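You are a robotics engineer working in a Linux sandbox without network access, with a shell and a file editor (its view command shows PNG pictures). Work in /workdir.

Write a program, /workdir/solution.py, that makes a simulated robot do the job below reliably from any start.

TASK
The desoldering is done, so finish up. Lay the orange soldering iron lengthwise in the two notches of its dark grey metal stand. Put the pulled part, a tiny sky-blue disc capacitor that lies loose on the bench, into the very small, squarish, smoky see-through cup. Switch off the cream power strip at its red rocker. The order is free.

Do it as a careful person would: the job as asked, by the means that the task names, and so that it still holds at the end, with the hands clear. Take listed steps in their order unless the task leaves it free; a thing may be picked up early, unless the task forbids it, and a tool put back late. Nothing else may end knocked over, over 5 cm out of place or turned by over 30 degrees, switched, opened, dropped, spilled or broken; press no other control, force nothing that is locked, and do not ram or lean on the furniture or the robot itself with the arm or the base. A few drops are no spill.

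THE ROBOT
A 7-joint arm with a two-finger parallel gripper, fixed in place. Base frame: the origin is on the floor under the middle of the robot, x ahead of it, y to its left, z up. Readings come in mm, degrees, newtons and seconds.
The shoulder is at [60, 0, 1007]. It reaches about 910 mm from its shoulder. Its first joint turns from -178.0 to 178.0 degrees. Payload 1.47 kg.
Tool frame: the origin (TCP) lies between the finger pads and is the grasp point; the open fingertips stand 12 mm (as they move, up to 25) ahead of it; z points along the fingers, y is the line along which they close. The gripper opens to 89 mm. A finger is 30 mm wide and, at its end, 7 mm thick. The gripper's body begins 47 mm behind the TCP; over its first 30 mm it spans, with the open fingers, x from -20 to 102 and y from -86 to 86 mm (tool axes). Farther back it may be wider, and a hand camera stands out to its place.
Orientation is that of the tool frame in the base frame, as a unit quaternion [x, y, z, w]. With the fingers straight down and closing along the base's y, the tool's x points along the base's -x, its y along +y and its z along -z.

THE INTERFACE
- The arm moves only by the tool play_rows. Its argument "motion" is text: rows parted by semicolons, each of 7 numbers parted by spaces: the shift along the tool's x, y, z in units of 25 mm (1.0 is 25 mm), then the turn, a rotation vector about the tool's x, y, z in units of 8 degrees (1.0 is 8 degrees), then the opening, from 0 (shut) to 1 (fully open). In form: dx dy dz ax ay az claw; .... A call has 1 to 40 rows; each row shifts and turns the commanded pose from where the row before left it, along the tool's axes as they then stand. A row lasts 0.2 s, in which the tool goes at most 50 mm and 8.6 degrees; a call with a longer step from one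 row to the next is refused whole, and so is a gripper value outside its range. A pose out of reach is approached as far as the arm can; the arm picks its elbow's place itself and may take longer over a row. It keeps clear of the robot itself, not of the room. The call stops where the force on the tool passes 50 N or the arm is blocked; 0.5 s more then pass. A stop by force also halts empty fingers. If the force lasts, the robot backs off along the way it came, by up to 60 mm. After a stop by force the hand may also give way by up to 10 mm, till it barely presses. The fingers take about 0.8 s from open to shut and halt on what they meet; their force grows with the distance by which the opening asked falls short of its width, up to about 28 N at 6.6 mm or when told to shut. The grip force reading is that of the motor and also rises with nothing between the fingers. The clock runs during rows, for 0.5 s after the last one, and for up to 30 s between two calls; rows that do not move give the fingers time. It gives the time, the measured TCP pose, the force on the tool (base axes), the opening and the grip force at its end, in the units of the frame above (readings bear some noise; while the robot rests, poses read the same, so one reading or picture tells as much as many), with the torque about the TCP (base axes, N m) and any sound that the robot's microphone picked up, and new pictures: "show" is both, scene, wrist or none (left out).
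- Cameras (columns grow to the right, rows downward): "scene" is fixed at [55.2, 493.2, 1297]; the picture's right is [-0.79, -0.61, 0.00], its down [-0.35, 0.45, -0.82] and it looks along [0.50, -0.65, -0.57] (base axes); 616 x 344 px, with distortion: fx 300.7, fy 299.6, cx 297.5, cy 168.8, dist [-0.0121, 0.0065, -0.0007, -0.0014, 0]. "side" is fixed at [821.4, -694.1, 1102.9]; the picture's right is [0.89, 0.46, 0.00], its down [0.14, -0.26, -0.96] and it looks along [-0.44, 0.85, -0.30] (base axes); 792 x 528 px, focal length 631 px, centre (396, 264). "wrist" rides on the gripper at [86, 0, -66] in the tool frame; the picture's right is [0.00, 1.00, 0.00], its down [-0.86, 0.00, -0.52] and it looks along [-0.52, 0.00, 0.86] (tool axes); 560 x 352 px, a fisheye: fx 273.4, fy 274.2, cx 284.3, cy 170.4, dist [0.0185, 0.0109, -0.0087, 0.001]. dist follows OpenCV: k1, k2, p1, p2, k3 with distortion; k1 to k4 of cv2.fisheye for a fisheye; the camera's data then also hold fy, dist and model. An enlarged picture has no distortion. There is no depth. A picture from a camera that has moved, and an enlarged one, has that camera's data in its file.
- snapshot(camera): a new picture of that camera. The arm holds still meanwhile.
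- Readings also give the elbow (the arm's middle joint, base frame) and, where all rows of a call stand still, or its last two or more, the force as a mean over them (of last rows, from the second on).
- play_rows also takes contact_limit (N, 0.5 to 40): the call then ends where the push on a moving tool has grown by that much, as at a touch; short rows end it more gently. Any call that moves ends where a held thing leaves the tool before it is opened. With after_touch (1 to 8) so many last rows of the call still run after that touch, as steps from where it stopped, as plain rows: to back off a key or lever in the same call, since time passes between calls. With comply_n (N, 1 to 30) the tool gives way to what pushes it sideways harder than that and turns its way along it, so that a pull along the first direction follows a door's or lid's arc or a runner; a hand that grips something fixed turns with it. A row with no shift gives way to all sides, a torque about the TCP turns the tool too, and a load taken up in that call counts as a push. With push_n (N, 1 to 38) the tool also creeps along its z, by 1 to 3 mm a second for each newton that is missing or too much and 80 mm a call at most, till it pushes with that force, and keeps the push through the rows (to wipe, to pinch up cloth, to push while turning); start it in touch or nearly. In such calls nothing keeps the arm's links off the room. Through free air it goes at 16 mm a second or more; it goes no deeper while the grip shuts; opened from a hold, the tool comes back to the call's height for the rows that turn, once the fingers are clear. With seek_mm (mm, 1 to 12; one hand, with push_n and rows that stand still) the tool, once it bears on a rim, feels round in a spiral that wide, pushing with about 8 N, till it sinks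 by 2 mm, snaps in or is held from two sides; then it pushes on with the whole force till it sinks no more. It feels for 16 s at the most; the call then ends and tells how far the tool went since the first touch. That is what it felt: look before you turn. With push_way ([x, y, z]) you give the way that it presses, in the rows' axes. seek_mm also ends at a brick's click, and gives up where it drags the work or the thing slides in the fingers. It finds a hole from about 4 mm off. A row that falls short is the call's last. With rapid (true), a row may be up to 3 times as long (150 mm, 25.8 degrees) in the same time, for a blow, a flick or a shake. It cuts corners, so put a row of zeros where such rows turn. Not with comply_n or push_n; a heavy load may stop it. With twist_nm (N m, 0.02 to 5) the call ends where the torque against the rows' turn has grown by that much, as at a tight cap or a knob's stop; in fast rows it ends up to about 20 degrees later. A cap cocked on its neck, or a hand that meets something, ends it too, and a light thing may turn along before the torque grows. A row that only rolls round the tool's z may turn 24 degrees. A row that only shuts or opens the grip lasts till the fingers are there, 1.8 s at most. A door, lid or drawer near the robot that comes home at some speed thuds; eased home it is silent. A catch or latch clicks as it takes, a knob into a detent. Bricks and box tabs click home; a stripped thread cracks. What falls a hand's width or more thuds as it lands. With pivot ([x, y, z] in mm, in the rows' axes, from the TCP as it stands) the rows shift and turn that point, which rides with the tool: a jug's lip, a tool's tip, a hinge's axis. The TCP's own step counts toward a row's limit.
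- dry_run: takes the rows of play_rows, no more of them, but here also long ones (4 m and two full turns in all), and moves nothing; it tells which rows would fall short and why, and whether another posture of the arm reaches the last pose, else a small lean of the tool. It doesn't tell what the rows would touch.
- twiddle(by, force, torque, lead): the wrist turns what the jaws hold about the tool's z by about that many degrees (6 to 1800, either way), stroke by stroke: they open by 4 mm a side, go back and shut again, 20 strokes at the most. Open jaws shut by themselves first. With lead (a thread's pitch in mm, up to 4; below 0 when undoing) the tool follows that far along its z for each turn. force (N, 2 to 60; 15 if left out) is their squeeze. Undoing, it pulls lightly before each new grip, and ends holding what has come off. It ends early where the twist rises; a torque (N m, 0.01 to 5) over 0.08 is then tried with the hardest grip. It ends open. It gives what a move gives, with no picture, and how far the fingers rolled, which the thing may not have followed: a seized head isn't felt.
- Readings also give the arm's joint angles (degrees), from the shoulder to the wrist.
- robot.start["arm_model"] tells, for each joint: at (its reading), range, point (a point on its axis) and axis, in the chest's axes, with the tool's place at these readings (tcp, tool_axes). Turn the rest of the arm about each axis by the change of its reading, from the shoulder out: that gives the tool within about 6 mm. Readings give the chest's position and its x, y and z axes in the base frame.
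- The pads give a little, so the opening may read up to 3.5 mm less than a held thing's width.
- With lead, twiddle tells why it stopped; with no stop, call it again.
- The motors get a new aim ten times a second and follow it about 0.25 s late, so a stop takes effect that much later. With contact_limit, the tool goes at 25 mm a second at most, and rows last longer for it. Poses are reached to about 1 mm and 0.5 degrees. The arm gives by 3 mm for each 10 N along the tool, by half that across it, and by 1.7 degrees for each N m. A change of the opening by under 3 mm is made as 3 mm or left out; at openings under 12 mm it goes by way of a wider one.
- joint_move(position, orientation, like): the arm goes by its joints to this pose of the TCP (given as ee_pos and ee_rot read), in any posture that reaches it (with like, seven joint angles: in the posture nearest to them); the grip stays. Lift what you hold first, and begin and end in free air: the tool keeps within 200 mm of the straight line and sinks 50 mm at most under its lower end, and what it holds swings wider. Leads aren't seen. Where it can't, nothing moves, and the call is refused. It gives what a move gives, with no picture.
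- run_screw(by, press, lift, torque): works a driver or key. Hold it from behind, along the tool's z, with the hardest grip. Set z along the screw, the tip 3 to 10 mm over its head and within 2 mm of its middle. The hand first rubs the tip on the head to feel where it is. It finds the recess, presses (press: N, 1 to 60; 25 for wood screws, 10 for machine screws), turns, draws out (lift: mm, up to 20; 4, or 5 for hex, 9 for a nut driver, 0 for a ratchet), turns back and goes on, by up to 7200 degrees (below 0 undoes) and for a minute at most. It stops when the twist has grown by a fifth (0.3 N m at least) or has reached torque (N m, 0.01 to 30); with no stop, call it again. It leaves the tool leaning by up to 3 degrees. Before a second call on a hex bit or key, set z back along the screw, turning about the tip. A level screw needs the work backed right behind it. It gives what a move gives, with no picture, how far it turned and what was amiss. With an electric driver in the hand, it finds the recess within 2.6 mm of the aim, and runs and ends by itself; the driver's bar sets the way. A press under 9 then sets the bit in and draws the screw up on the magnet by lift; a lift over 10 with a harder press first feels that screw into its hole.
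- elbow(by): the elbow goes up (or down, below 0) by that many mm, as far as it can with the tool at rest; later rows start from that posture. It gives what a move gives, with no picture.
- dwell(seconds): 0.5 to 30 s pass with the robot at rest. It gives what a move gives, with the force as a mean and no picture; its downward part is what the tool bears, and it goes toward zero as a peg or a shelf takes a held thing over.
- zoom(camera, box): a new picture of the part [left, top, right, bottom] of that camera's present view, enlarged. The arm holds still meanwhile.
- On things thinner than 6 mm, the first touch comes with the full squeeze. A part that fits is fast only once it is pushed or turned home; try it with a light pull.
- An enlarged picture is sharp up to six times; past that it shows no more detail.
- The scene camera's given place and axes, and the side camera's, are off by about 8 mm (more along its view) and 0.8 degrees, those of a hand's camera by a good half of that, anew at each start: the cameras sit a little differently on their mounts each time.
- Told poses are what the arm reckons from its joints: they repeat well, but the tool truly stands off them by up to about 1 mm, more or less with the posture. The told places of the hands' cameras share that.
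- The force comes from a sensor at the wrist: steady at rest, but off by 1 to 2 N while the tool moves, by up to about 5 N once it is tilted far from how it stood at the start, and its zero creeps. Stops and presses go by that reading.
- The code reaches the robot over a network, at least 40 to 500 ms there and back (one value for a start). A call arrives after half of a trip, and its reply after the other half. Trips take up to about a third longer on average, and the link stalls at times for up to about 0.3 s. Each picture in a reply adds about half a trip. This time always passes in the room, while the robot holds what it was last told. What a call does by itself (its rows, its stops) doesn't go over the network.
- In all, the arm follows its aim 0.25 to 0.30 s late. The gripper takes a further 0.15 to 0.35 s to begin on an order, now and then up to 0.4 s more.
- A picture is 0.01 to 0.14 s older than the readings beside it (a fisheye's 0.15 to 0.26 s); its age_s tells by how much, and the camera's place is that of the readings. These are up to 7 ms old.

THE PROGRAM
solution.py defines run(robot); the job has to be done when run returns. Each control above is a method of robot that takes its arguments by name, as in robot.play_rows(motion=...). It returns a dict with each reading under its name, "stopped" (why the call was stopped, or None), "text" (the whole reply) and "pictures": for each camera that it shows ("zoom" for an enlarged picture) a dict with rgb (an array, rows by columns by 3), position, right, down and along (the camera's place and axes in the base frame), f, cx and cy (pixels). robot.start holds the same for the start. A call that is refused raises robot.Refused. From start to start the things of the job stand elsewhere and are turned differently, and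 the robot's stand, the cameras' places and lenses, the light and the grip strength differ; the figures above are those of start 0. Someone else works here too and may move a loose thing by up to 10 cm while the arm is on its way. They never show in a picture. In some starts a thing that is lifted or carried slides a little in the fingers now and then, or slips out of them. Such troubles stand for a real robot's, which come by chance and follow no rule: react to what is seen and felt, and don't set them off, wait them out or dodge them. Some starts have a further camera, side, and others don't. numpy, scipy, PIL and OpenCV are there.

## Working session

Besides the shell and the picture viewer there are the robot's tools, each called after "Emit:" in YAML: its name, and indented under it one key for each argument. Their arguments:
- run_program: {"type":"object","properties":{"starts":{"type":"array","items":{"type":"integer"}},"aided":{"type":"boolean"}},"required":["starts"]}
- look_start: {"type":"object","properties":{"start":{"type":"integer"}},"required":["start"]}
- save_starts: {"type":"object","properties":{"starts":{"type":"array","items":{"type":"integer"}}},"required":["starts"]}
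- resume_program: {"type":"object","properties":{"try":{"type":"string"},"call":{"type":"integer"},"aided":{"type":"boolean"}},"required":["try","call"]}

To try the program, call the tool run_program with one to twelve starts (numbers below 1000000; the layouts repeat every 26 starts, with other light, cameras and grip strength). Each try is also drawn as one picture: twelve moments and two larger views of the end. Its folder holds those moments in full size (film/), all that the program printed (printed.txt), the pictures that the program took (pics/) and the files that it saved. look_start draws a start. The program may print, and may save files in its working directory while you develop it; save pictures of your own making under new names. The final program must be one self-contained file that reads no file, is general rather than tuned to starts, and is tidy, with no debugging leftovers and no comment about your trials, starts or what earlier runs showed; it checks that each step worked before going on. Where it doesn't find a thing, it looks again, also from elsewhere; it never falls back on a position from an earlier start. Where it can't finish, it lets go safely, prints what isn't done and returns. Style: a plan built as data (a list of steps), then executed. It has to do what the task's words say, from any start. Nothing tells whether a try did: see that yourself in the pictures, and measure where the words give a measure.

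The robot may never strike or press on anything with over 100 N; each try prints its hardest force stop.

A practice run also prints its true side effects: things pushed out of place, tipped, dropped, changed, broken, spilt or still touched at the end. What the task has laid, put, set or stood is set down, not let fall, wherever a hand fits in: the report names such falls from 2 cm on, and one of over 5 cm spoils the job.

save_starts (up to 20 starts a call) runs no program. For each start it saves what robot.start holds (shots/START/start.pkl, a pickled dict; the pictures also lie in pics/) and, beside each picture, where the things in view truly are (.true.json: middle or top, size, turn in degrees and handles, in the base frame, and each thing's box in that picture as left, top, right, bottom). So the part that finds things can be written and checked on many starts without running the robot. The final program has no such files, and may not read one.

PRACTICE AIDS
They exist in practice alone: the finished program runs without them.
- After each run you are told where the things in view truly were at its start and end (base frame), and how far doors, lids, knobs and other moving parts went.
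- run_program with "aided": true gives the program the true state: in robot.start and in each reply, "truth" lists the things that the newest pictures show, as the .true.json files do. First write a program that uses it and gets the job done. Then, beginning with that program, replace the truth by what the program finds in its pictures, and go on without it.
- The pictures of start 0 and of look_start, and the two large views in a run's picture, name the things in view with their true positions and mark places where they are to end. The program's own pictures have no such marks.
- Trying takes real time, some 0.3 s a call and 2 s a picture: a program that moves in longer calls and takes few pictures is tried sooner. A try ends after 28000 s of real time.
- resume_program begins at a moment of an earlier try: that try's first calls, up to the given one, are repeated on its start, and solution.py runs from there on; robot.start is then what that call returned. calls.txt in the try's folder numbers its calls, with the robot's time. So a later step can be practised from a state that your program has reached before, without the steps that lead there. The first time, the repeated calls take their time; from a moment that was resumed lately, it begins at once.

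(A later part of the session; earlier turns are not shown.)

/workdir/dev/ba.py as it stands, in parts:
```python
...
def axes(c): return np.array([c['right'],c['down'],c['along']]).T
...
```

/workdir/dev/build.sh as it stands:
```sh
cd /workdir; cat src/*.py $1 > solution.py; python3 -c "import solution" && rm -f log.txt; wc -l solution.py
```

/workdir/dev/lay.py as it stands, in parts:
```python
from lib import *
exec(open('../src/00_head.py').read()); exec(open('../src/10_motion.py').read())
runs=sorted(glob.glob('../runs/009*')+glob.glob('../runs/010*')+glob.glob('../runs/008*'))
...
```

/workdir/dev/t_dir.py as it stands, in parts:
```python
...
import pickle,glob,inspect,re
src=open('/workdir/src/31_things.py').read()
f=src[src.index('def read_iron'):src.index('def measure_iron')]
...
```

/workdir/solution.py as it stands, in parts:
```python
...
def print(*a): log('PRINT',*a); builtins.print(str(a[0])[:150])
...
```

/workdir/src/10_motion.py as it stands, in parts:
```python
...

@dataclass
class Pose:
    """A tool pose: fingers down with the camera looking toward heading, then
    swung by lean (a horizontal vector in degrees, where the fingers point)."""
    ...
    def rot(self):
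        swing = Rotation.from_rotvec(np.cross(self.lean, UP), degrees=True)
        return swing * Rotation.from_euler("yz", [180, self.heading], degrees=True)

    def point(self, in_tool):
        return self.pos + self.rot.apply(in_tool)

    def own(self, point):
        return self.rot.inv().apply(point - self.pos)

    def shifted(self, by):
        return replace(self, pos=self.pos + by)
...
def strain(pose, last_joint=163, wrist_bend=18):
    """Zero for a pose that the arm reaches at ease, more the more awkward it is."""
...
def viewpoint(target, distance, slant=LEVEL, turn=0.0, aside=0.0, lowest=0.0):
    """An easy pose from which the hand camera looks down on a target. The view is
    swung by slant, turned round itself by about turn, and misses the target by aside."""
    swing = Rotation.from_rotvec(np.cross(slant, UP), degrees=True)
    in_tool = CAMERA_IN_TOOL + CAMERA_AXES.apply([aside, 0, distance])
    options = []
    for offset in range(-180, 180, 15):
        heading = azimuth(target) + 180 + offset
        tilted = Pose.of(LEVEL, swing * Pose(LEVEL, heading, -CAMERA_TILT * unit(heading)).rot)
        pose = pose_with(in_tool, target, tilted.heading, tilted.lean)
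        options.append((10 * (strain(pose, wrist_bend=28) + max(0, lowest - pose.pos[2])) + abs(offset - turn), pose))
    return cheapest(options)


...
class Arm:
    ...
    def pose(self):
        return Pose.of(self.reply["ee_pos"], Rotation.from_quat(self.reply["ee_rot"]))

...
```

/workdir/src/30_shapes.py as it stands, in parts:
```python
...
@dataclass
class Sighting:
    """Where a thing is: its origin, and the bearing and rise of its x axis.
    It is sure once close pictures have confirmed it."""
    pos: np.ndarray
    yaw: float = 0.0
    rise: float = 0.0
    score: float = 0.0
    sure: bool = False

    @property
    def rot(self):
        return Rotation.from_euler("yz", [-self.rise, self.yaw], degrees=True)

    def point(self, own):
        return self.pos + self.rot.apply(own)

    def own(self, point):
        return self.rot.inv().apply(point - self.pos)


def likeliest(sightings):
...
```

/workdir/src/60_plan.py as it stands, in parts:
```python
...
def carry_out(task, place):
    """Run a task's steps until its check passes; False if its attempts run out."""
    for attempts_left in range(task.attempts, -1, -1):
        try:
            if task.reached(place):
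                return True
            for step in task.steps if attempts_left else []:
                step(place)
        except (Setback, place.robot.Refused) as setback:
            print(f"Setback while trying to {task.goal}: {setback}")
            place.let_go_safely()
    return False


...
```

```bash
cd /workdir && cp -r src /tmp/src_bak && cat > /tmp/ed.py <<'EOF'
def sub(f,a,b):
    p='/workdir/src/'+f; s=open(p).read(); assert s.count(a)==1,(f,a,s.count(a)); open(p,'w').write(s.replace(a,b))
sub('10_motion.py','''@dataclass
class Pose:
''','''class Frame:
    """Something with a pos and a rot, and so with axes of its own."""

    def point(self, own):
        """The place in the base frame of a point given in the own axes."""
        return self.pos + self.rot.apply(own)

    def own(self, point):
        """A place of the base frame in the own axes."""
        return self.rot.inv().apply(point - self.pos)


@dataclass
class Pose(Frame):
''')
sub('10_motion.py','''    def point(self, in_tool):
        return self.pos + self.rot.apply(in_tool)

    def own(self, point):
        return self.rot.inv().apply(point - self.pos)

''','')
sub('30_shapes.py','class Sighting:','class Sighting(Frame):')
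sub('30_shapes.py','''
    def point(self, own):
        return self.pos + self.rot.apply(own)

    def own(self, point):
        return self.rot.inv().apply(point - self.pos)
''','')
sub('10_motion.py','''        options.append((10 * (strain(pose, wrist_bend=28) + max(0, lowest - pose.pos[2])) + abs(offset - turn), pose))
''','''        awkward = strain(pose, wrist_bend=28) + max(0, lowest - pose.pos[2])
        options.append((10 * awkward + abs(offset - turn), pose))
''')
sub('60_plan.py','except (Setback, place.robot.Refused) as setback:','except (Setback, ValueError, place.robot.Refused) as setback:')
EOF
python3 /tmp/ed.py && sh dev/build.sh && awk 'length>118{print FILENAME": "FNR": "length}' solution.py; python3 - <<'EOF'
import ast,re
s=open('/workdir/solution.py').read(); t=ast.parse(s)
names=set()
for n in ast.walk(t):
    if isinstance(n,(ast.FunctionDef,ast.ClassDef)): names.add(n.name)
    if isinstance(n,ast.alias): names.add(n.asname or n.name)
    if isinstance(n,ast.Name) and isinstance(n.ctx,ast.Store): names.add(n.id)
    if isinstance(n,ast.Attribute) and isinstance(n.ctx,ast.Store): names.add(n.attr)
for n in sorted(names):
    if len(re.findall(r'\b'+n+r'\b',s))<2: print('unused',n)
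# unused locals
for f in ast.walk(t):
    if isinstance(f,ast.FunctionDef):
        st={n.id for n in ast.walk(f) if isinstance(n,ast.Name) and isinstance(n.ctx,ast.Store)}|{a.arg for a in f.args.args}
        ld={n.id for n in ast.walk(f) if isinstance(n,ast.Name) and isinstance(n.ctx,ast.Load)}
        if st-ld-{'_','self'}: print(f.name,st-ld)
EOF
rm -rf __pycache__
```

```text
1393 solution.py
solution.py: 621: 120
```

Emit:
run_program:
  starts: [104,105,106,107,108,109,110,111,112,113,114,115]

```text
start 104: the program ran to its end; ended at 392 s after 233 calls; force stops 1, the hardest at 50 N; side effects: none; picture: runs/030_start104/film.png
truly, at the start (base frame, mm): orange soldering iron middle [625.0, 304.0, 736.0], turned -96.0 degrees; iron rest top [398.0, 84.0, 752.0], turned 6.0 degrees; sky blue disc capacitor middle [647.0, -67.0, 722.0], turned -96.0 degrees; small clear cup middle [485.0, -269.0, 730.0], turned -52.0 degrees; red strip switch middle [772.0, 90.0, 751.0], turned to 12.0 degrees (shut -12.0, open 12.0); small flux brush middle [620.0, -199.0, 724.0], turned -94.0 degrees; flux tin lid middle [674.0, -204.0, 739.0], turned -96.0 degrees; tin of flux paste middle [674.0, -204.0, 730.0], turned -96.0 degrees; soldering iron rest middle [396.0, 96.0, 753.0], turned 6.0 degrees; blue solder sucker middle [623.0, -353.0, 730.0], turned -96.0 degrees; block battery middle [702.0, -317.0, 744.0], turned -86.0 degrees
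truly, at the end (base frame, mm): orange soldering iron middle [397.0, 85.0, 768.0], turned -84.0 degrees; iron rest top [398.0, 84.0, 752.0], turned 6.0 degrees; sky blue disc capacitor middle [489.0, -265.0, 728.0], turned -57.0 degrees; small clear cup middle [485.0, -269.0, 730.0], turned -52.0 degrees; red strip switch middle [771.0, 90.0, 751.0], turned to -12.0 degrees (shut -12.0, open 12.0); soldering iron rest middle [396.0, 96.0, 753.0], turned 6.0 degrees; black remote control middle [678.0, 153.0, 729.0], turned -14.0 degrees
truly, parts that move: red strip switch turns from -12 (shut) to 12 (open) degrees: 12 at the start, -12 to 12 on the way, -12 at the end; solder sucker release button slides from 0 (shut) to 3 (open) mm: -0 at the start, -0 to -0 on the way, -0 at the end; solder sucker plunger slides from 0 (shut) to 36 (open) mm: -0 at the start, -0 to -0 on the way, -0 at the end; multimeter dial turns from 0 (shut) to 180 (open) degrees: 0 at the start, 0 to 0 on the way, 0 at the end
The capacitor is in the cup, the strip is off and the iron lies in its stand.

start 105: the program ran to its end; ended at 528 s after 333 calls; force stops 0; side effects: none; picture: runs/030_start105/film.png
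truly, at the start (base frame, mm): orange soldering iron middle [533.0, 351.0, 736.0], turned -91.0 degrees; iron rest top [400.0, 426.0, 752.0], turned 17.0 degrees; sky blue disc capacitor middle [587.0, -16.0, 722.0], turned -91.0 degrees; small clear cup middle [435.0, 48.0, 730.0], turned 106.0 degrees; red strip switch middle [698.0, 151.0, 751.0], turned to 12.0 degrees (shut -12.0, open 12.0); soldering iron rest middle [397.0, 438.0, 753.0], turned 17.0 degrees
truly, at the end (base frame, mm): orange soldering iron middle [400.0, 427.0, 768.0], turned -72.0 degrees; iron rest top [400.0, 426.0, 752.0], turned 17.0 degrees; sky blue disc capacitor middle [435.0, 45.0, 732.0], turned -70.0 degrees; small clear cup middle [435.0, 48.0, 730.0], turned 106.0 degrees; red strip switch middle [697.0, 151.0, 751.0], turned to -12.0 degrees (shut -12.0, open 12.0); soldering iron rest middle [397.0, 438.0, 753.0], turned 17.0 degrees; cut-off white plug middle [628.0, 324.0, 727.0], turned -119.0 degrees; red handle housing middle [594.0, 576.0, 730.0], turned -90.0 degrees; black remote control middle [598.0, 205.0, 729.0], turned -9.0 degrees; cream wire offcut middle [633.0, 564.0, 733.0]
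truly, parts that move: red strip switch turns from -12 (shut) to 12 (open) degrees: 12 at the start, -12 to 12 on the way, -12 at the end; multimeter dial turns from 0 (shut) to 180 (open) degrees: 0 at the start, 0 to 0 on the way, 0 at the end; solder sucker plunger slides from 0 (shut) to 36 (open) mm: -0 at the start, -0 to -0 on the way, -0 at the end; solder sucker release button slides from 0 (shut) to 3 (open) mm: -0 at the start, -0 to -0 on the way, -0 at the end
Setback while trying to put the capacitor into the cup: stopped in row 4: the held thing left the tool; the commanded pose is now the measured one
Setback while trying to put the capacitor into the cup: the capacitor is not where it was
Setback while trying to lay the iron in its stand: stopped in row 5: the held thing left the tool; the commanded pose is now the measured one
The capacitor is in the cup, the strip is off and the iron lies in its stand.

start 106: the program ran to its end; ended at 339 s after 237 calls; force stops 0; side effects: none; picture: runs/030_start106/film.png
truly, at the start (base frame, mm): orange soldering iron middle [314.0, 417.0, 736.0], turned 54.0 degrees; iron rest top [307.0, 656.0, 752.0], turned -3.0 degrees; sky blue disc capacitor middle [524.0, 125.0, 722.0], turned -88.0 degrees; small clear cup middle [401.0, 86.0, 730.0], turned 44.0 degrees; red strip switch middle [628.0, 297.0, 751.0], turned to 12.0 degrees (shut -12.0, open 12.0); black remote control middle [526.0, 346.0, 729.0], turned -6.0 degrees; cut-off white plug middle [550.0, 467.0, 727.0], turned -116.0 degrees; soldering iron rest middle [308.0, 668.0, 753.0], turned -3.0 degrees
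truly, at the end (base frame, mm): orange soldering iron middle [307.0, 656.0, 768.0], turned -93.0 degrees; iron rest top [307.0, 656.0, 752.0], turned -3.0 degrees; sky blue disc capacitor middle [399.0, 90.0, 726.0], turned -124.0 degrees; small clear cup middle [401.0, 86.0, 730.0], turned 44.0 degrees; red strip switch middle [627.0, 297.0, 751.0], turned to -12.0 degrees (shut -12.0, open 12.0); soldering iron rest middle [308.0, 668.0, 753.0], turned -3.0 degrees; red handle housing middle [505.0, 718.0, 730.0], turned -87.0 degrees; cream wire offcut middle [544.0, 707.0, 733.0]; tiny blue sensor board middle [572.0, 697.0, 724.0], turned -38.0 degrees; cut-off white plug middle [550.0, 467.0, 727.0], turned -116.0 degrees; jack lead's cut tail middle [560.0, 741.0, 721.0]; cut jack lead middle [573.0, 721.0, 722.0], turned -88.0 degrees; clipped capacitor leg middle [584.0, 659.0, 720.0], turned -88.0 degrees
truly, parts that move: red strip switch turns from -12 (shut) to 12 (open) degrees: 12 at the start, -12 to 12 on the way, -12 at the end; solder sucker plunger slides from 0 (shut) to 36 (open) mm: -0 at the start, -0 to -0 on the way, -0 at the end; multimeter dial turns from 0 (shut) to 180 (open) degrees: 0 at the start, 0 to 0 on the way, 0 at the end; solder sucker release button slides from 0 (shut) to 3 (open) mm: -0 at the start, -0 to -0 on the way, -0 at the end
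The capacitor is in the cup, the strip is off and the iron lies in its stand.

start 107: the program ran to its end; ended at 463 s after 268 calls; force stops 0; side effects: none; picture: runs/030_start107/film.png
truly, at the start (base frame, mm): orange soldering iron middle [487.0, 385.0, 736.0], turned -84.0 degrees; iron rest top [337.0, 317.0, 752.0], turned 168.0 degrees; sky blue disc capacitor middle [588.0, 27.0, 722.0], turned -83.0 degrees; small clear cup middle [506.0, -45.0, 730.0], turned 51.0 degrees; red strip switch middle [677.0, 207.0, 751.0], turned to 12.0 degrees (shut -12.0, open 12.0); black remote control middle [571.0, 248.0, 729.0], turned -1.0 degrees; soldering iron rest middle [334.0, 305.0, 753.0], turned 168.0 degrees; cut-off white plug middle [586.0, 370.0, 727.0], turned -111.0 degrees; black iron plug middle [677.0, 250.0, 743.0], turned -83.0 degrees; soldering iron cord middle [740.0, 229.0, 735.0]; long brown button board middle [759.0, 334.0, 726.0], turned -81.0 degrees; slate capacitor middle [665.0, 538.0, 744.0], turned 139.0 degrees; black cable offcut middle [778.0, 382.0, 728.0]; cream wire offcut middle [560.0, 609.0, 733.0]; red handle housing middle [519.0, 616.0, 730.0], turned -82.0 degrees; bent shield plate middle [790.0, 367.0, 731.0], turned -83.0 degrees
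truly, at the end (base frame, mm): orange soldering iron middle [336.0, 317.0, 770.0], turned 76.0 degrees; iron rest top [337.0, 317.0, 752.0], turned 168.0 degrees; sky blue disc capacitor middle [506.0, -46.0, 726.0], turned -80.0 degrees; small clear cup middle [506.0, -45.0, 730.0], turned 51.0 degrees; red strip switch middle [676.0, 207.0, 751.0], turned to -12.0 degrees (shut -12.0, open 12.0); soldering iron rest middle [334.0, 305.0, 753.0], turned 168.0 degrees; black remote control middle [571.0, 248.0, 729.0], turned -1.0 degrees; cut-off white plug middle [586.0, 370.0, 727.0], turned -111.0 degrees; black iron plug middle [677.0, 250.0, 743.0], turned -83.0 degrees; soldering iron cord middle [675.0, 337.0, 741.0]
truly, parts that move: red strip switch turns from -12 (shut) to 12 (open) degrees: 12 at the start, -12 to 12 on the way, -12 at the end; solder sucker release button slides from 0 (shut) to 3 (open) mm: -0 at the start, -0 to -0 on the way, -0 at the end; solder sucker plunger slides from 0 (shut) to 36 (open) mm: -0 at the start, -0 to -0 on the way, -0 at the end; multimeter dial turns from 0 (shut) to 180 (open) degrees: 0 at the start, 0 to 0 on the way, 0 at the end
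Setback while trying to lay the iron in its stand: stopped in row 5: the held thing left the tool; the commanded pose is now the measured one
The capacitor is in the cup, the strip is off and the iron lies in its stand.

start 108: the program ran to its end; ended at 370 s after 277 calls; force stops 0; side effects: none; picture: runs/030_start108/film.png
truly, at the start (base frame, mm): orange soldering iron middle [466.0, 592.0, 738.0], turned -172.0 degrees; iron rest top [382.0, 383.0, 752.0], turned -25.0 degrees; sky blue disc capacitor middle [628.0, 136.0, 722.0], turned -87.0 degrees; small clear cup middle [415.0, -9.0, 730.0], turned 108.0 degrees; red strip switch middle [728.0, 310.0, 751.0], turned to 12.0 degrees (shut -12.0, open 12.0); soldering iron rest middle [387.0, 394.0, 753.0], turned -25.0 degrees; small flux brush middle [621.0, 1.0, 724.0], turned -85.0 degrees; flux tin lid middle [674.0, 4.0, 739.0], turned -87.0 degrees; tin of flux paste middle [674.0, 4.0, 730.0], turned -87.0 degrees; black remote control middle [625.0, 357.0, 729.0], turned -5.0 degrees
truly, at the end (base frame, mm): orange soldering iron middle [382.0, 383.0, 768.0], turned -115.0 degrees; iron rest top [382.0, 383.0, 752.0], turned -25.0 degrees; sky blue disc capacitor middle [410.0, -10.0, 726.0], turned -72.0 degrees; small clear cup middle [415.0, -9.0, 730.0], turned 108.0 degrees; red strip switch middle [727.0, 310.0, 751.0], turned to -12.0 degrees (shut -12.0, open 12.0); soldering iron rest middle [388.0, 394.0, 753.0], turned -25.0 degrees; soldering iron cord middle [614.0, 405.0, 739.0]; black remote control middle [625.0, 357.0, 729.0], turned -5.0 degrees; cut-off white plug middle [648.0, 479.0, 727.0], turned -115.0 degrees
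truly, parts that move: red strip switch turns from -12 (shut) to 12 (open) degrees: 12 at the start, -12 to 12 on the way, -12 at the end; solder sucker release button slides from 0 (shut) to 3 (open) mm: -0 at the start, -0 to -0 on the way, -0 at the end; multimeter dial turns from 0 (shut) to 180 (open) degrees: 0 at the start, 0 to 0 on the way, 0 at the end; solder sucker plunger slides from 0 (shut) to 36 (open) mm: -0 at the start, -0 to -0 on the way, -0 at the end
Setback while trying to put the capacitor into the cup: stopped in row 15: the held thing left the tool; the commanded pose is now the measured one
The capacitor is in the cup, the strip is off and the iron lies in its stand.

start 109: the program ran to its end; ended at 419 s after 270 calls; force stops 0; side effects: none; picture: runs/030_start109/film.png
truly, at the start (base frame, mm): orange soldering iron middle [585.0, 323.0, 736.0], turned -88.0 degrees; iron rest top [474.0, 397.0, 752.0], turned 152.0 degrees; sky blue disc capacitor middle [651.0, -54.0, 722.0], turned -93.0 degrees; small clear cup middle [450.0, -212.0, 730.0], turned -110.0 degrees; red strip switch middle [768.0, 109.0, 751.0], turned to 12.0 degrees (shut -12.0, open 12.0); small flux brush middle [631.0, -187.0, 724.0], turned -91.0 degrees; flux tin lid middle [684.0, -189.0, 739.0], turned -93.0 degrees; tin of flux paste middle [684.0, -189.0, 730.0], turned -93.0 degrees; blue solder sucker middle [642.0, -341.0, 730.0], turned -93.0 degrees; block battery middle [719.0, -301.0, 744.0], turned -83.0 degrees; solder sucker plunger middle [636.0, -450.0, 730.0], slid to -0.0 (shut 0.0, open 36.0); steel parts dish middle [458.0, -498.0, 741.0], turned -93.0 degrees; blackened glass fuse middle [468.0,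 -509.0, 737.0], turned -63.0 degrees; reel of solder wire middle [807.0, -254.0, 737.0], turned -93.0 degrees; multimeter dial middle [803.0, -396.0, 757.0], turned to 0.0 degrees (shut 0.0, open 180.0)
truly, at the end (base frame, mm): orange soldering iron middle [474.0, 395.0, 770.0], turned 59.0 degrees; iron rest top [476.0, 396.0, 752.0], turned 151.0 degrees; sky blue disc capacitor middle [449.0, -214.0, 726.0], turned -5.0 degrees; small clear cup middle [450.0, -212.0, 730.0], turned -110.0 degrees; red strip switch middle [767.0, 109.0, 751.0], turned to -12.0 degrees (shut -12.0, open 12.0); soldering iron rest middle [470.0, 386.0, 753.0], turned 151.0 degrees; cut-off white plug middle [705.0, 285.0, 727.0], turned -121.0 degrees; black remote control middle [671.0, 167.0, 729.0], turned -11.0 degrees; soldering iron cord middle [776.0, 280.0, 748.0]; red handle housing middle [680.0, 538.0, 730.0], turned -92.0 degrees; cream wire offcut middle [719.0, 525.0, 733.0]; tiny blue sensor board middle [745.0, 512.0, 724.0], turned -43.0 degrees; black iron plug middle [776.0, 151.0, 743.0], turned -93.0 degrees; slate capacitor middle [811.0, 438.0, 744.0], turned 129.0 degrees; cut jack lead middle [749.0, 536.0, 722.0], turned -93.0 degrees; fat black capacitor middle [879.0, 409.0, 747.0], turned 84.0 degrees
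truly, parts that move: red strip switch turns from -12 (shut) to 12 (open) degrees: 12 at the start, -12 to 12 on the way, -12 at the end; solder sucker plunger slides from 0 (shut) to 36 (open) mm: -0 at the start, -0 to -0 on the way, -0 at the end; multimeter dial turns from 0 (shut) to 180 (open) degrees: 0 at the start, 0 to 0 on the way, 0 at the end; solder sucker release button slides from 0 (shut) to 3 (open) mm: -0 at the start, -0 to -0 on the way, -0 at the end
The capacitor is in the cup, the strip is off and the iron lies in its stand.

start 110: the program ran to its end; ended at 423 s after 231 calls; force stops 0; side effects: none; picture: runs/030_start110/film.png
truly, at the start (base frame, mm): orange soldering iron middle [418.0, 375.0, 737.0], turned -177.0 degrees; iron rest top [452.0, 152.0, 752.0], turned 13.0 degrees; sky blue disc capacitor middle [639.0, -57.0, 722.0], turned -87.0 degrees; small clear cup middle [471.0, -16.0, 730.0], turned -28.0 degrees; red strip switch middle [738.0, 118.0, 751.0], turned to 12.0 degrees (shut -12.0, open 12.0); soldering iron rest middle [449.0, 164.0, 753.0], turned 13.0 degrees; black remote control middle [634.0, 164.0, 729.0], turned -5.0 degrees
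truly, at the end (base frame, mm): orange soldering iron middle [453.0, 152.0, 768.0], turned -77.0 degrees; iron rest top [451.0, 152.0, 752.0], turned 12.0 degrees; sky blue disc capacitor middle [471.0, -14.0, 728.0], turned -84.0 degrees; small clear cup middle [470.0, -16.0, 732.0], turned -28.0 degrees; red strip switch middle [737.0, 118.0, 751.0], turned to -12.0 degrees (shut -12.0, open 12.0); soldering iron rest middle [449.0, 163.0, 753.0], turned 12.0 degrees; soldering iron cord middle [623.0, 208.0, 740.0]; black remote control middle [634.0, 164.0, 729.0], turned -5.0 degrees; cut-off white plug middle [663.0, 281.0, 727.0], turned -109.0 degrees; black iron plug middle [740.0, 160.0, 743.0], turned -87.0 degrees
truly, parts that move: red strip switch turns from -12 (shut) to 12 (open) degrees: 12 at the start, -12 to 12 on the way, -12 at the end; solder sucker release button slides from 0 (shut) to 3 (open) mm: -0 at the start, -0 to -0 on the way, -0 at the end; multimeter dial turns from 0 (shut) to 180 (open) degrees: 0 at the start, 0 to 0 on the way, 0 at the end; solder sucker plunger slides from 0 (shut) to 36 (open) mm: -0 at the start, -0 to -0 on the way, -0 at the end
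The capacitor is in the cup, the strip is off and the iron lies in its stand.

start 111: the program ran to its end; ended at 432 s after 306 calls; force stops 0; side effects: none; picture: runs/030_start111/film.png
truly, at the start (base frame, mm): orange soldering iron middle [498.0, 486.0, 738.0], turned -172.0 degrees; iron rest top [382.0, 218.0, 752.0], turned 169.0 degrees; sky blue disc capacitor middle [630.0, 35.0, 722.0], turned -85.0 degrees; small clear cup middle [571.0, 23.0, 730.0], turned -16.0 degrees; red strip switch middle [723.0, 212.0, 751.0], turned to 12.0 degrees (shut -12.0, open 12.0); soldering iron rest middle [380.0, 206.0, 753.0], turned 169.0 degrees
truly, at the end (base frame, mm): orange soldering iron middle [383.0, 218.0, 768.0], turned 80.0 degrees; iron rest top [382.0, 218.0, 752.0], turned 169.0 degrees; sky blue disc capacitor middle [571.0, 25.0, 726.0], turned -81.0 degrees; small clear cup middle [571.0, 23.0, 730.0], turned -16.0 degrees; red strip switch middle [722.0, 212.0, 751.0], turned to -11.8 degrees (shut -12.0, open 12.0); soldering iron rest middle [380.0, 206.0, 753.0], turned 169.0 degrees; black remote control middle [619.0, 256.0, 729.0], turned -3.0 degrees; soldering iron cord middle [655.0, 211.0, 736.0]; black iron plug middle [725.0, 255.0, 743.0], turned -85.0 degrees; cut-off white plug middle [637.0, 378.0, 727.0], turned -113.0 degrees; small flux brush middle [627.0, -100.0, 724.0], turned -83.0 degrees
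truly, parts that move: red strip switch turns from -12 (shut) to 12 (open) degrees: 12 at the start, -11.8 to 12 on the way, -11.8 at the end; solder sucker release button slides from 0 (shut) to 3 (open) mm: -0 at the start, -0 to -0 on the way, -0 at the end; multimeter dial turns from 0 (shut) to 180 (open) degrees: 0 at the start, 0 to 0 on the way, 0 at the end; solder sucker plunger slides from 0 (shut) to 36 (open) mm: -0 at the start, -0 to -0 on the way, -0 at the end
Setback while trying to lay the iron in its stand: stopped in row 5: the held thing left the tool; the commanded pose is now the measured one
Setback while trying to lay the iron in its stand: stopped in row 8: the held thing left the tool; the commanded pose is now the measured one
The capacitor is in the cup, the strip is off and the iron lies in its stand.

start 112: the program ran to its end; ended at 362 s after 235 calls; force stops 0; side effects: none; picture: runs/030_start112/film.png
truly, at the start (base frame, mm): orange soldering iron middle [564.0, 348.0, 736.0], turned 88.0 degrees; iron rest top [465.0, 298.0, 752.0], turned -12.0 degrees; sky blue disc capacitor middle [641.0, 15.0, 722.0], turned -93.0 degrees; small clear cup middle [514.0, 65.0, 730.0], turned -125.0 degrees; red strip switch middle [758.0, 177.0, 751.0], turned to 12.0 degrees (shut -12.0, open 12.0); soldering iron rest middle [467.0, 310.0, 753.0], turned -12.0 degrees; black remote control middle [661.0, 235.0, 729.0], turned -11.0 degrees
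truly, at the end (base frame, mm): orange soldering iron middle [465.0, 302.0, 768.0], turned -101.0 degrees; iron rest top [465.0, 298.0, 752.0], turned -12.0 degrees; sky blue disc capacitor middle [513.0, 65.0, 726.0], turned -111.0 degrees; small clear cup middle [514.0, 65.0, 730.0], turned -125.0 degrees; red strip switch middle [757.0, 177.0, 751.0], turned to -12.0 degrees (shut -12.0, open 12.0); soldering iron rest middle [467.0, 310.0, 753.0], turned -12.0 degrees; black remote control middle [661.0, 235.0, 729.0], turned -11.0 degrees; cut-off white plug middle [696.0, 353.0, 727.0], turned -121.0 degrees
truly, parts that move: red strip switch turns from -12 (shut) to 12 (open) degrees: 12 at the start, -12 to 12 on the way, -12 at the end; multimeter dial turns from 0 (shut) to 180 (open) degrees: 0 at the start, 0 to 0 on the way, 0 at the end; solder sucker plunger slides from 0 (shut) to 36 (open) mm: -0 at the start, -0 to -0 on the way, -0 at the end
The capacitor is in the cup, the strip is off and the iron lies in its stand.

start 113: the program ran to its end; ended at 407 s after 236 calls; force stops 0; side effects: none; picture: runs/030_start113/film.png
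truly, at the start (base frame, mm): orange soldering iron middle [430.0, 539.0, 736.0], turned 5.0 degrees; iron rest top [344.0, 215.0, 752.0], turned -12.0 degrees; sky blue disc capacitor middle [548.0, 59.0, 722.0], turned -91.0 degrees; small clear cup middle [567.0, 123.0, 730.0], turned -82.0 degrees; red strip switch middle [659.0, 227.0, 751.0], turned to 12.0 degrees (shut -12.0, open 12.0); soldering iron rest middle [346.0, 227.0, 753.0], turned -12.0 degrees
truly, at the end (base frame, mm): orange soldering iron middle [343.0, 215.0, 768.0], turned -102.0 degrees; iron rest top [344.0, 215.0, 752.0], turned -12.0 degrees; sky blue disc capacitor middle [566.0, 123.0, 726.0], turned -86.0 degrees; small clear cup middle [567.0, 123.0, 730.0], turned -82.0 degrees; red strip switch middle [658.0, 227.0, 751.0], turned to -12.0 degrees (shut -12.0, open 12.0); soldering iron rest middle [346.0, 227.0, 753.0], turned -12.0 degrees; black remote control middle [559.0, 280.0, 729.0], turned -9.0 degrees
truly, parts that move: red strip switch turns from -12 (shut) to 12 (open) degrees: 12 at the start, -12 to 12 on the way, -12 at the end; solder sucker plunger slides from 0 (shut) to 36 (open) mm: -0 at the start, -0 to -0 on the way, -0 at the end; solder sucker release button slides from 0 (shut) to 3 (open) mm: -0 at the start, -0 to -0 on the way, -0 at the end; multimeter dial turns from 0 (shut) to 180 (open) degrees: 0 at the start, 0 to 0 on the way, 0 at the end
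The capacitor is in the cup, the strip is off and the iron lies in its stand.

start 114: the program ran to its end; ended at 379 s after 235 calls; force stops 0; side effects: none; picture: runs/030_start114/film.png
truly, at the start (base frame, mm): orange soldering iron middle [322.0, 392.0, 738.0], turned -168.0 degrees; iron rest top [337.0, 242.0, 752.0], turned 155.0 degrees; sky blue disc capacitor middle [518.0, 4.0, 722.0], turned -87.0 degrees; small clear cup middle [353.0, -100.0, 730.0], turned -128.0 degrees; red strip switch middle [618.0, 177.0, 751.0], turned to 12.0 degrees (shut -12.0, open 12.0); blue solder sucker middle [535.0, -283.0, 730.0], turned -87.0 degrees; solder sucker release button middle [538.0, -341.0, 743.0], slid to -0.0 (shut 0.0, open 3.0); small flux brush middle [510.0, -131.0, 724.0], turned -85.0 degrees; flux tin lid middle [563.0, -128.0, 739.0], turned -87.0 degrees; block battery middle [608.0, -236.0, 744.0], turned -77.0 degrees; tin of flux paste middle [563.0, -128.0, 730.0], turned -87.0 degrees; solder sucker plunger middle [540.0, -392.0, 730.0], slid to -0.0 (shut 0.0, open 36.0); steel parts dish middle [368.0, -457.0, 741.0], turned -87.0 degrees; blackened glass fuse middle [378.0, -467.0, 737.0], turned -57.0 degrees; multimeter dial middle [701.0, -322.0, 757.0], turned to 0.0 degrees (shut 0.0, open 180.0); reel of solder wire middle [692.0, -180.0, 737.0], turned -87.0 degrees
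truly, at the end (base frame, mm): orange soldering iron middle [339.0, 243.0, 768.0], turned 65.0 degrees; iron rest top [337.0, 242.0, 752.0], turned 155.0 degrees; sky blue disc capacitor middle [352.0, -101.0, 726.0], turned -62.0 degrees; small clear cup middle [353.0, -100.0, 730.0], turned -128.0 degrees; red strip switch middle [617.0, 177.0, 751.0], turned to -12.0 degrees (shut -12.0, open 12.0); soldering iron rest middle [332.0, 231.0, 753.0], turned 155.0 degrees; black remote control middle [516.0, 225.0, 729.0], turned -5.0 degrees; soldering iron cord middle [552.0, 204.0, 733.0]; black iron plug middle [622.0, 220.0, 743.0], turned -87.0 degrees; cut-off white plug middle [539.0, 346.0, 727.0], turned -115.0 degrees; small flux brush middle [510.0, -131.0, 724.0], turned -85.0 degrees; long brown button board middle [709.0, 298.0, 726.0], turned -84.0 degrees; red speaker wire middle [708.0, 306.0, 723.0]; flux tin lid middle [563.0, -128.0, 739.0], turned -87.0 degrees
truly, parts that move: red strip switch turns from -12 (shut) to 12 (open) degrees: 12 at the start, -12 to 12 on the way, -12 at the end; solder sucker release button slides from 0 (shut) to 3 (open) mm: -0 at the start, -0 to -0 on the way, -0 at the end; solder sucker plunger slides from 0 (shut) to 36 (open) mm: -0 at the start, -0 to -0 on the way, -0 at the end; multimeter dial turns from 0 (shut) to 180 (open) degrees: 0 at the start, 0 to 0 on the way, 0 at the end
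The capacitor is in the cup, the strip is off and the iron lies in its stand.

start 115: the program ran to its end; ended at 374 s after 233 calls; force stops 0; side effects: none; picture: runs/030_start115/film.png
truly, at the start (base frame, mm): orange soldering iron middle [338.0, 672.0, 736.0], turned -84.0 degrees; iron rest top [263.0, 377.0, 752.0], turned -17.0 degrees; sky blue disc capacitor middle [522.0, 163.0, 722.0], turned -83.0 degrees; small clear cup middle [480.0, -6.0, 730.0], turned -121.0 degrees; red strip switch middle [610.0, 343.0, 751.0], turned to 12.0 degrees (shut -12.0, open 12.0); blue solder sucker middle [560.0, -121.0, 730.0], turned -83.0 degrees; block battery middle [630.0, -70.0, 744.0], turned -73.0 degrees; flux tin lid middle [577.0, 35.0, 739.0], turned -83.0 degrees; small flux brush middle [524.0, 28.0, 724.0], turned -81.0 degrees; tin of flux paste middle [577.0, 35.0, 730.0], turned -83.0 degrees; solder sucker plunger middle [573.0, -230.0, 730.0], slid to -0.0 (shut 0.0, open 36.0); multimeter dial middle [729.0, -149.0, 757.0], turned to 0.0 degrees (shut 0.0, open 180.0); reel of solder wire middle [709.0, -8.0, 737.0], turned -83.0 degrees; teal multimeter middle [740.0, -147.0, 741.0], turned -83.0 degrees; blackened glass fuse middle [417.0, -316.0, 737.0], turned -53.0 degrees; steel parts dish middle [406.0, -307.0, 741.0], turned -83.0 degrees
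truly, at the end (base frame, mm): orange soldering iron middle [262.0, 377.0, 768.0], turned -106.0 degrees; iron rest top [263.0, 377.0, 752.0], turned -17.0 degrees; sky blue disc capacitor middle [477.0, -8.0, 730.0], turned -67.0 degrees; small clear cup middle [480.0, -6.0, 730.0], turned -121.0 degrees; red strip switch middle [609.0, 343.0, 751.0], turned to -12.0 degrees (shut -12.0, open 12.0); soldering iron rest middle [266.0, 388.0, 753.0], turned -17.0 degrees; black remote control middle [504.0, 384.0, 729.0], turned -1.0 degrees
truly, parts that move: red strip switch turns from -12 (shut) to 12 (open) degrees: 12 at the start, -12 to 12 on the way, -12 at the end; solder sucker plunger slides from 0 (shut) to 36 (open) mm: -0 at the start, -0 to -0 on the way, -0 at the end; multimeter dial turns from 0 (shut) to 180 (open) degrees: 0 at the start, 0 to 0 on the way, 0 at the end; solder sucker release button slides from 0 (shut) to 3 (open) mm: -0 at the start, -0 to -0 on the way, -0 at the end
The capacitor is in the cup, the strip is off and the iron lies in its stand.
```

View /workdir/runs/030_start110/film.png

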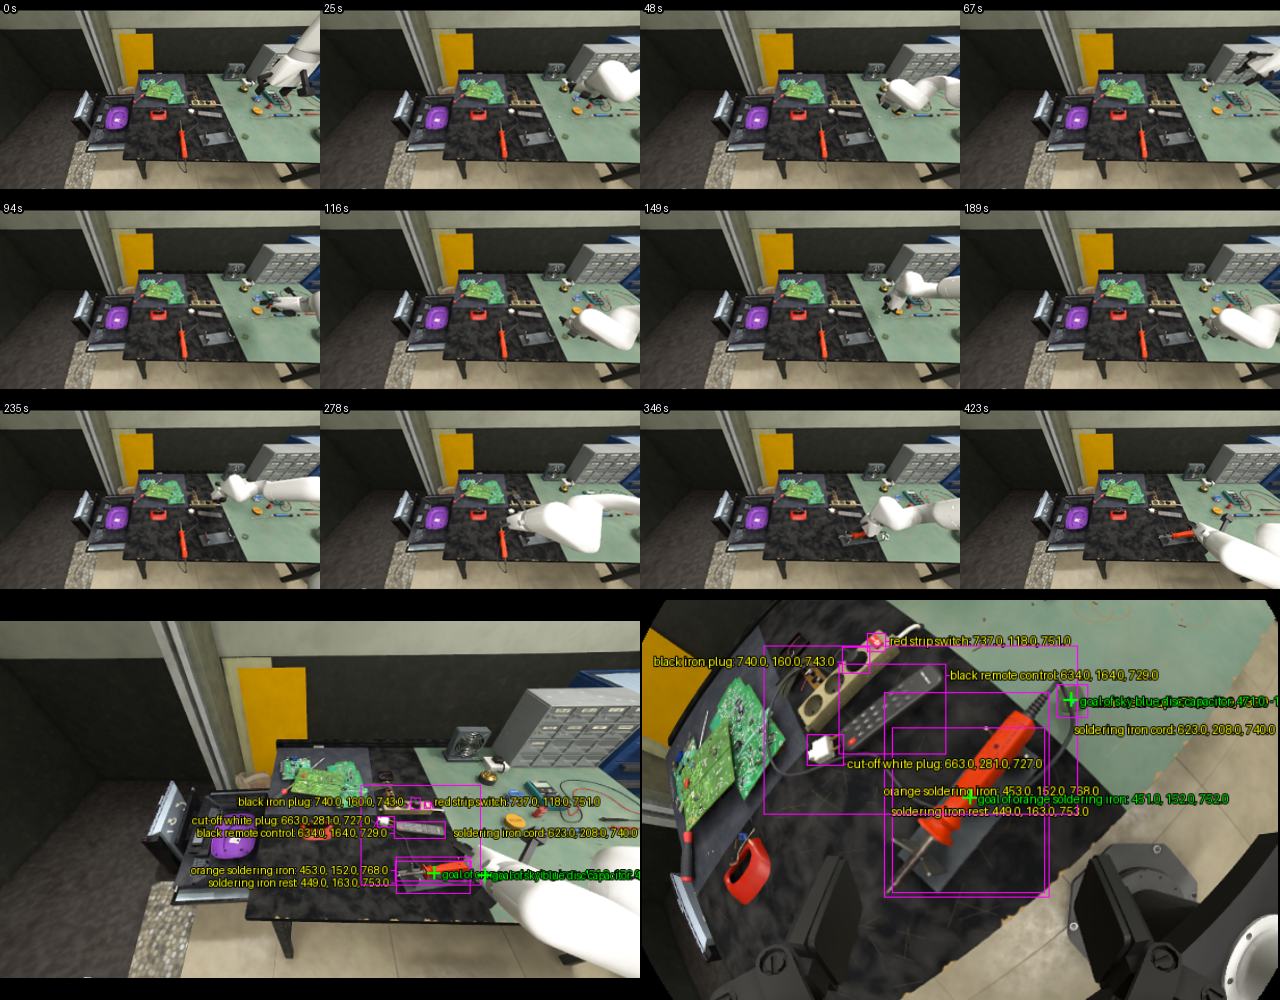

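```bash
cd /workdir/runs && ls 030_start110 030_start110/film; ls 030_start110/pics | tail -20; grep -n -i "stop" 030_start104/calls.txt | cut -c1-250 | head -20; head -c 1500 030_start104/calls.txt
```

```text
030_start110:
calls.txt
film
film.png
pics
printed.txt
solution.py

030_start110/film:
00_0s.png
01_25s.png
02_48s.png
03_67s.png
04_94s.png
05_116s.png
06_149s.png
07_189s.png
08_235s.png
09_278s.png
10_346s.png
11_423s.png
237_zoom.json
237_zoom.png
240_zoom.json
240_zoom.png
243_zoom.json
243_zoom.png
247_zoom.json
247_zoom.png
251_zoom.json
251_zoom.png
256_zoom.json
256_zoom.png
261_zoom.json
261_zoom.png
266_zoom.json
266_zoom.png
269_zoom.json
269_zoom.png
272_zoom.json
272_zoom.png
1 3.9 s joint_move
2 5.3 s dwell
3 5.6 s zoom
4 7.4 s joint_move
5 8.9 s dwell
6 9.1 s zoom
7 10.9 s joint_move
8 12.3 s dwell
9 12.5 s zoom
10 14.5 s joint_move
11 15.9 s dwell
12 16.1 s zoom
13 21.0 s joint_move
14 22.4 s dwell
15 22.6 s zoom
16 26.5 s joint_move
17 27.7 s play_rows
18 29.1 s dwell
19 29.4 s zoom
20 30.8 s play_rows
21 34.7 s joint_move
22 35.9 s play_rows
23 37.4 s dwell
24 37.6 s zoom
25 39.8 s play_rows
26 41.3 s dwell
27 41.6 s zoom
28 43.1 s play_rows
29 48.6 s joint_move
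30 49.7 s play_rows
31 51.0 s dwell
32 51.3 s zoom
33 53.0 s play_rows
34 54.3 s dwell
35 54.6 s zoom
36 56.0 s play_rows
37 58.3 s joint_move
38 59.6 s dwell
39 59.9 s zoom
40 65.3 s joint_move
41 66.7 s dwell
42 67.0 s zoom
43 69.6 s joint_move
44 70.8 s play_rows
45 72.2 s dwell
46 72.5 s zoom
47 74.2 s play_rows
48 75.5 s dwell
49 75.8 s zoom
50 77.1 s play_rows
51 82.5 s joint_move
52 83.8 s play_rows
53 85.2 s dwell
54 85.5 s zoom
55 87.8 s play_rows
56 92.0 s joint_move
57 93.2 s play_rows
58 94.5 s dwell
59 94.8 s zoom
60 98.5 s play_rows
61 101.0 s joint_move
62 102.4 s dwell
63 102.6 s zoom
64 105.4 s play_rows
65 106.8 s dwell
66 107.1 s zoom
67 108.7 s play_rows
68 113.0 s joint_move
69 114.2 s play_rows
70 115.5 s dwell
71 115.8 s zoom
72 117.1 s play_rows
73 121.0 s joint_move
74 122.2 s play_rows
75 123.6 s dwell
76 124.0 s zoom
77 126.2 s play_rows
78 127.6 s dwell
79 127.8 s zoom
80 129.4 s play_rows
81 133.8 s joint_move
82 135.3 s play_rows
83 137.1 s play_rows
84 1
```

```bash
cd /workdir && cat > dev/last.py <<'EOF'
import sys,glob,cv2,numpy as np
n=int(sys.argv[1]); size=int(sys.argv[2]); rows=[]
for d in sys.argv[3:]:
    fs=sorted(glob.glob(d+'/pics/*_zoom.png'))[-n:]
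    ims=[]
    for f in fs:
        im=cv2.resize(cv2.imread(f),(size,size),interpolation=cv2.INTER_AREA)
        cv2.putText(im,d.split('start')[-1]+' '+f.split('/')[-1][:3],(3,14),0,0.45,(0,255,255),1); ims.append(im)
    rows.append(np.hstack(ims))
cv2.imwrite('/tmp/show.png',np.vstack(rows))
EOF
python3 dev/last.py 9 210 runs/030_start110 runs/030_start107 runs/030_start109 runs/030_start104 runs/030_start105; awk '{print $0}' runs/030_start104/calls.txt | sed -n 112,160p | tr '\n' ';'; cat runs/030_start104/printed.txt
```

```text
112 181.5 s play_rows;113 184.5 s joint_move;114 185.9 s dwell;115 186.1 s zoom;116 188.0 s play_rows;117 189.6 s dwell;118 189.8 s zoom;119 191.4 s play_rows;120 194.1 s joint_move;121 196.0 s play_rows;122 197.3 s dwell;123 197.6 s zoom;124 199.2 s play_rows;125 202.8 s joint_move;126 203.9 s play_rows;127 205.3 s dwell;128 205.5 s zoom;129 207.9 s play_rows;130 209.3 s dwell;131 209.6 s zoom;132 211.7 s play_rows;133 213.4 s play_rows;134 214.4 s play_rows;135 215.4 s play_rows;136 218.0 s play_rows;137 221.6 s play_rows;138 222.9 s play_rows;139 224.3 s play_rows;140 225.9 s play_rows;141 227.1 s play_rows;142 229.1 s play_rows;143 230.3 s play_rows;144 233.1 s joint_move;145 234.3 s play_rows;146 235.8 s dwell;147 236.1 s zoom;148 237.8 s play_rows;149 240.7 s joint_move;150 242.4 s play_rows;151 243.8 s dwell;152 244.1 s zoom;153 247.4 s play_rows;154 250.0 s joint_move;155 251.4 s dwell;156 251.8 s zoom;157 254.1 s play_rows;158 255.6 s dwell;159 255.9 s zoom;160 262.4 s joint_move;The capacitor is in the cup, the strip is off and the iron lies in its stand.
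```

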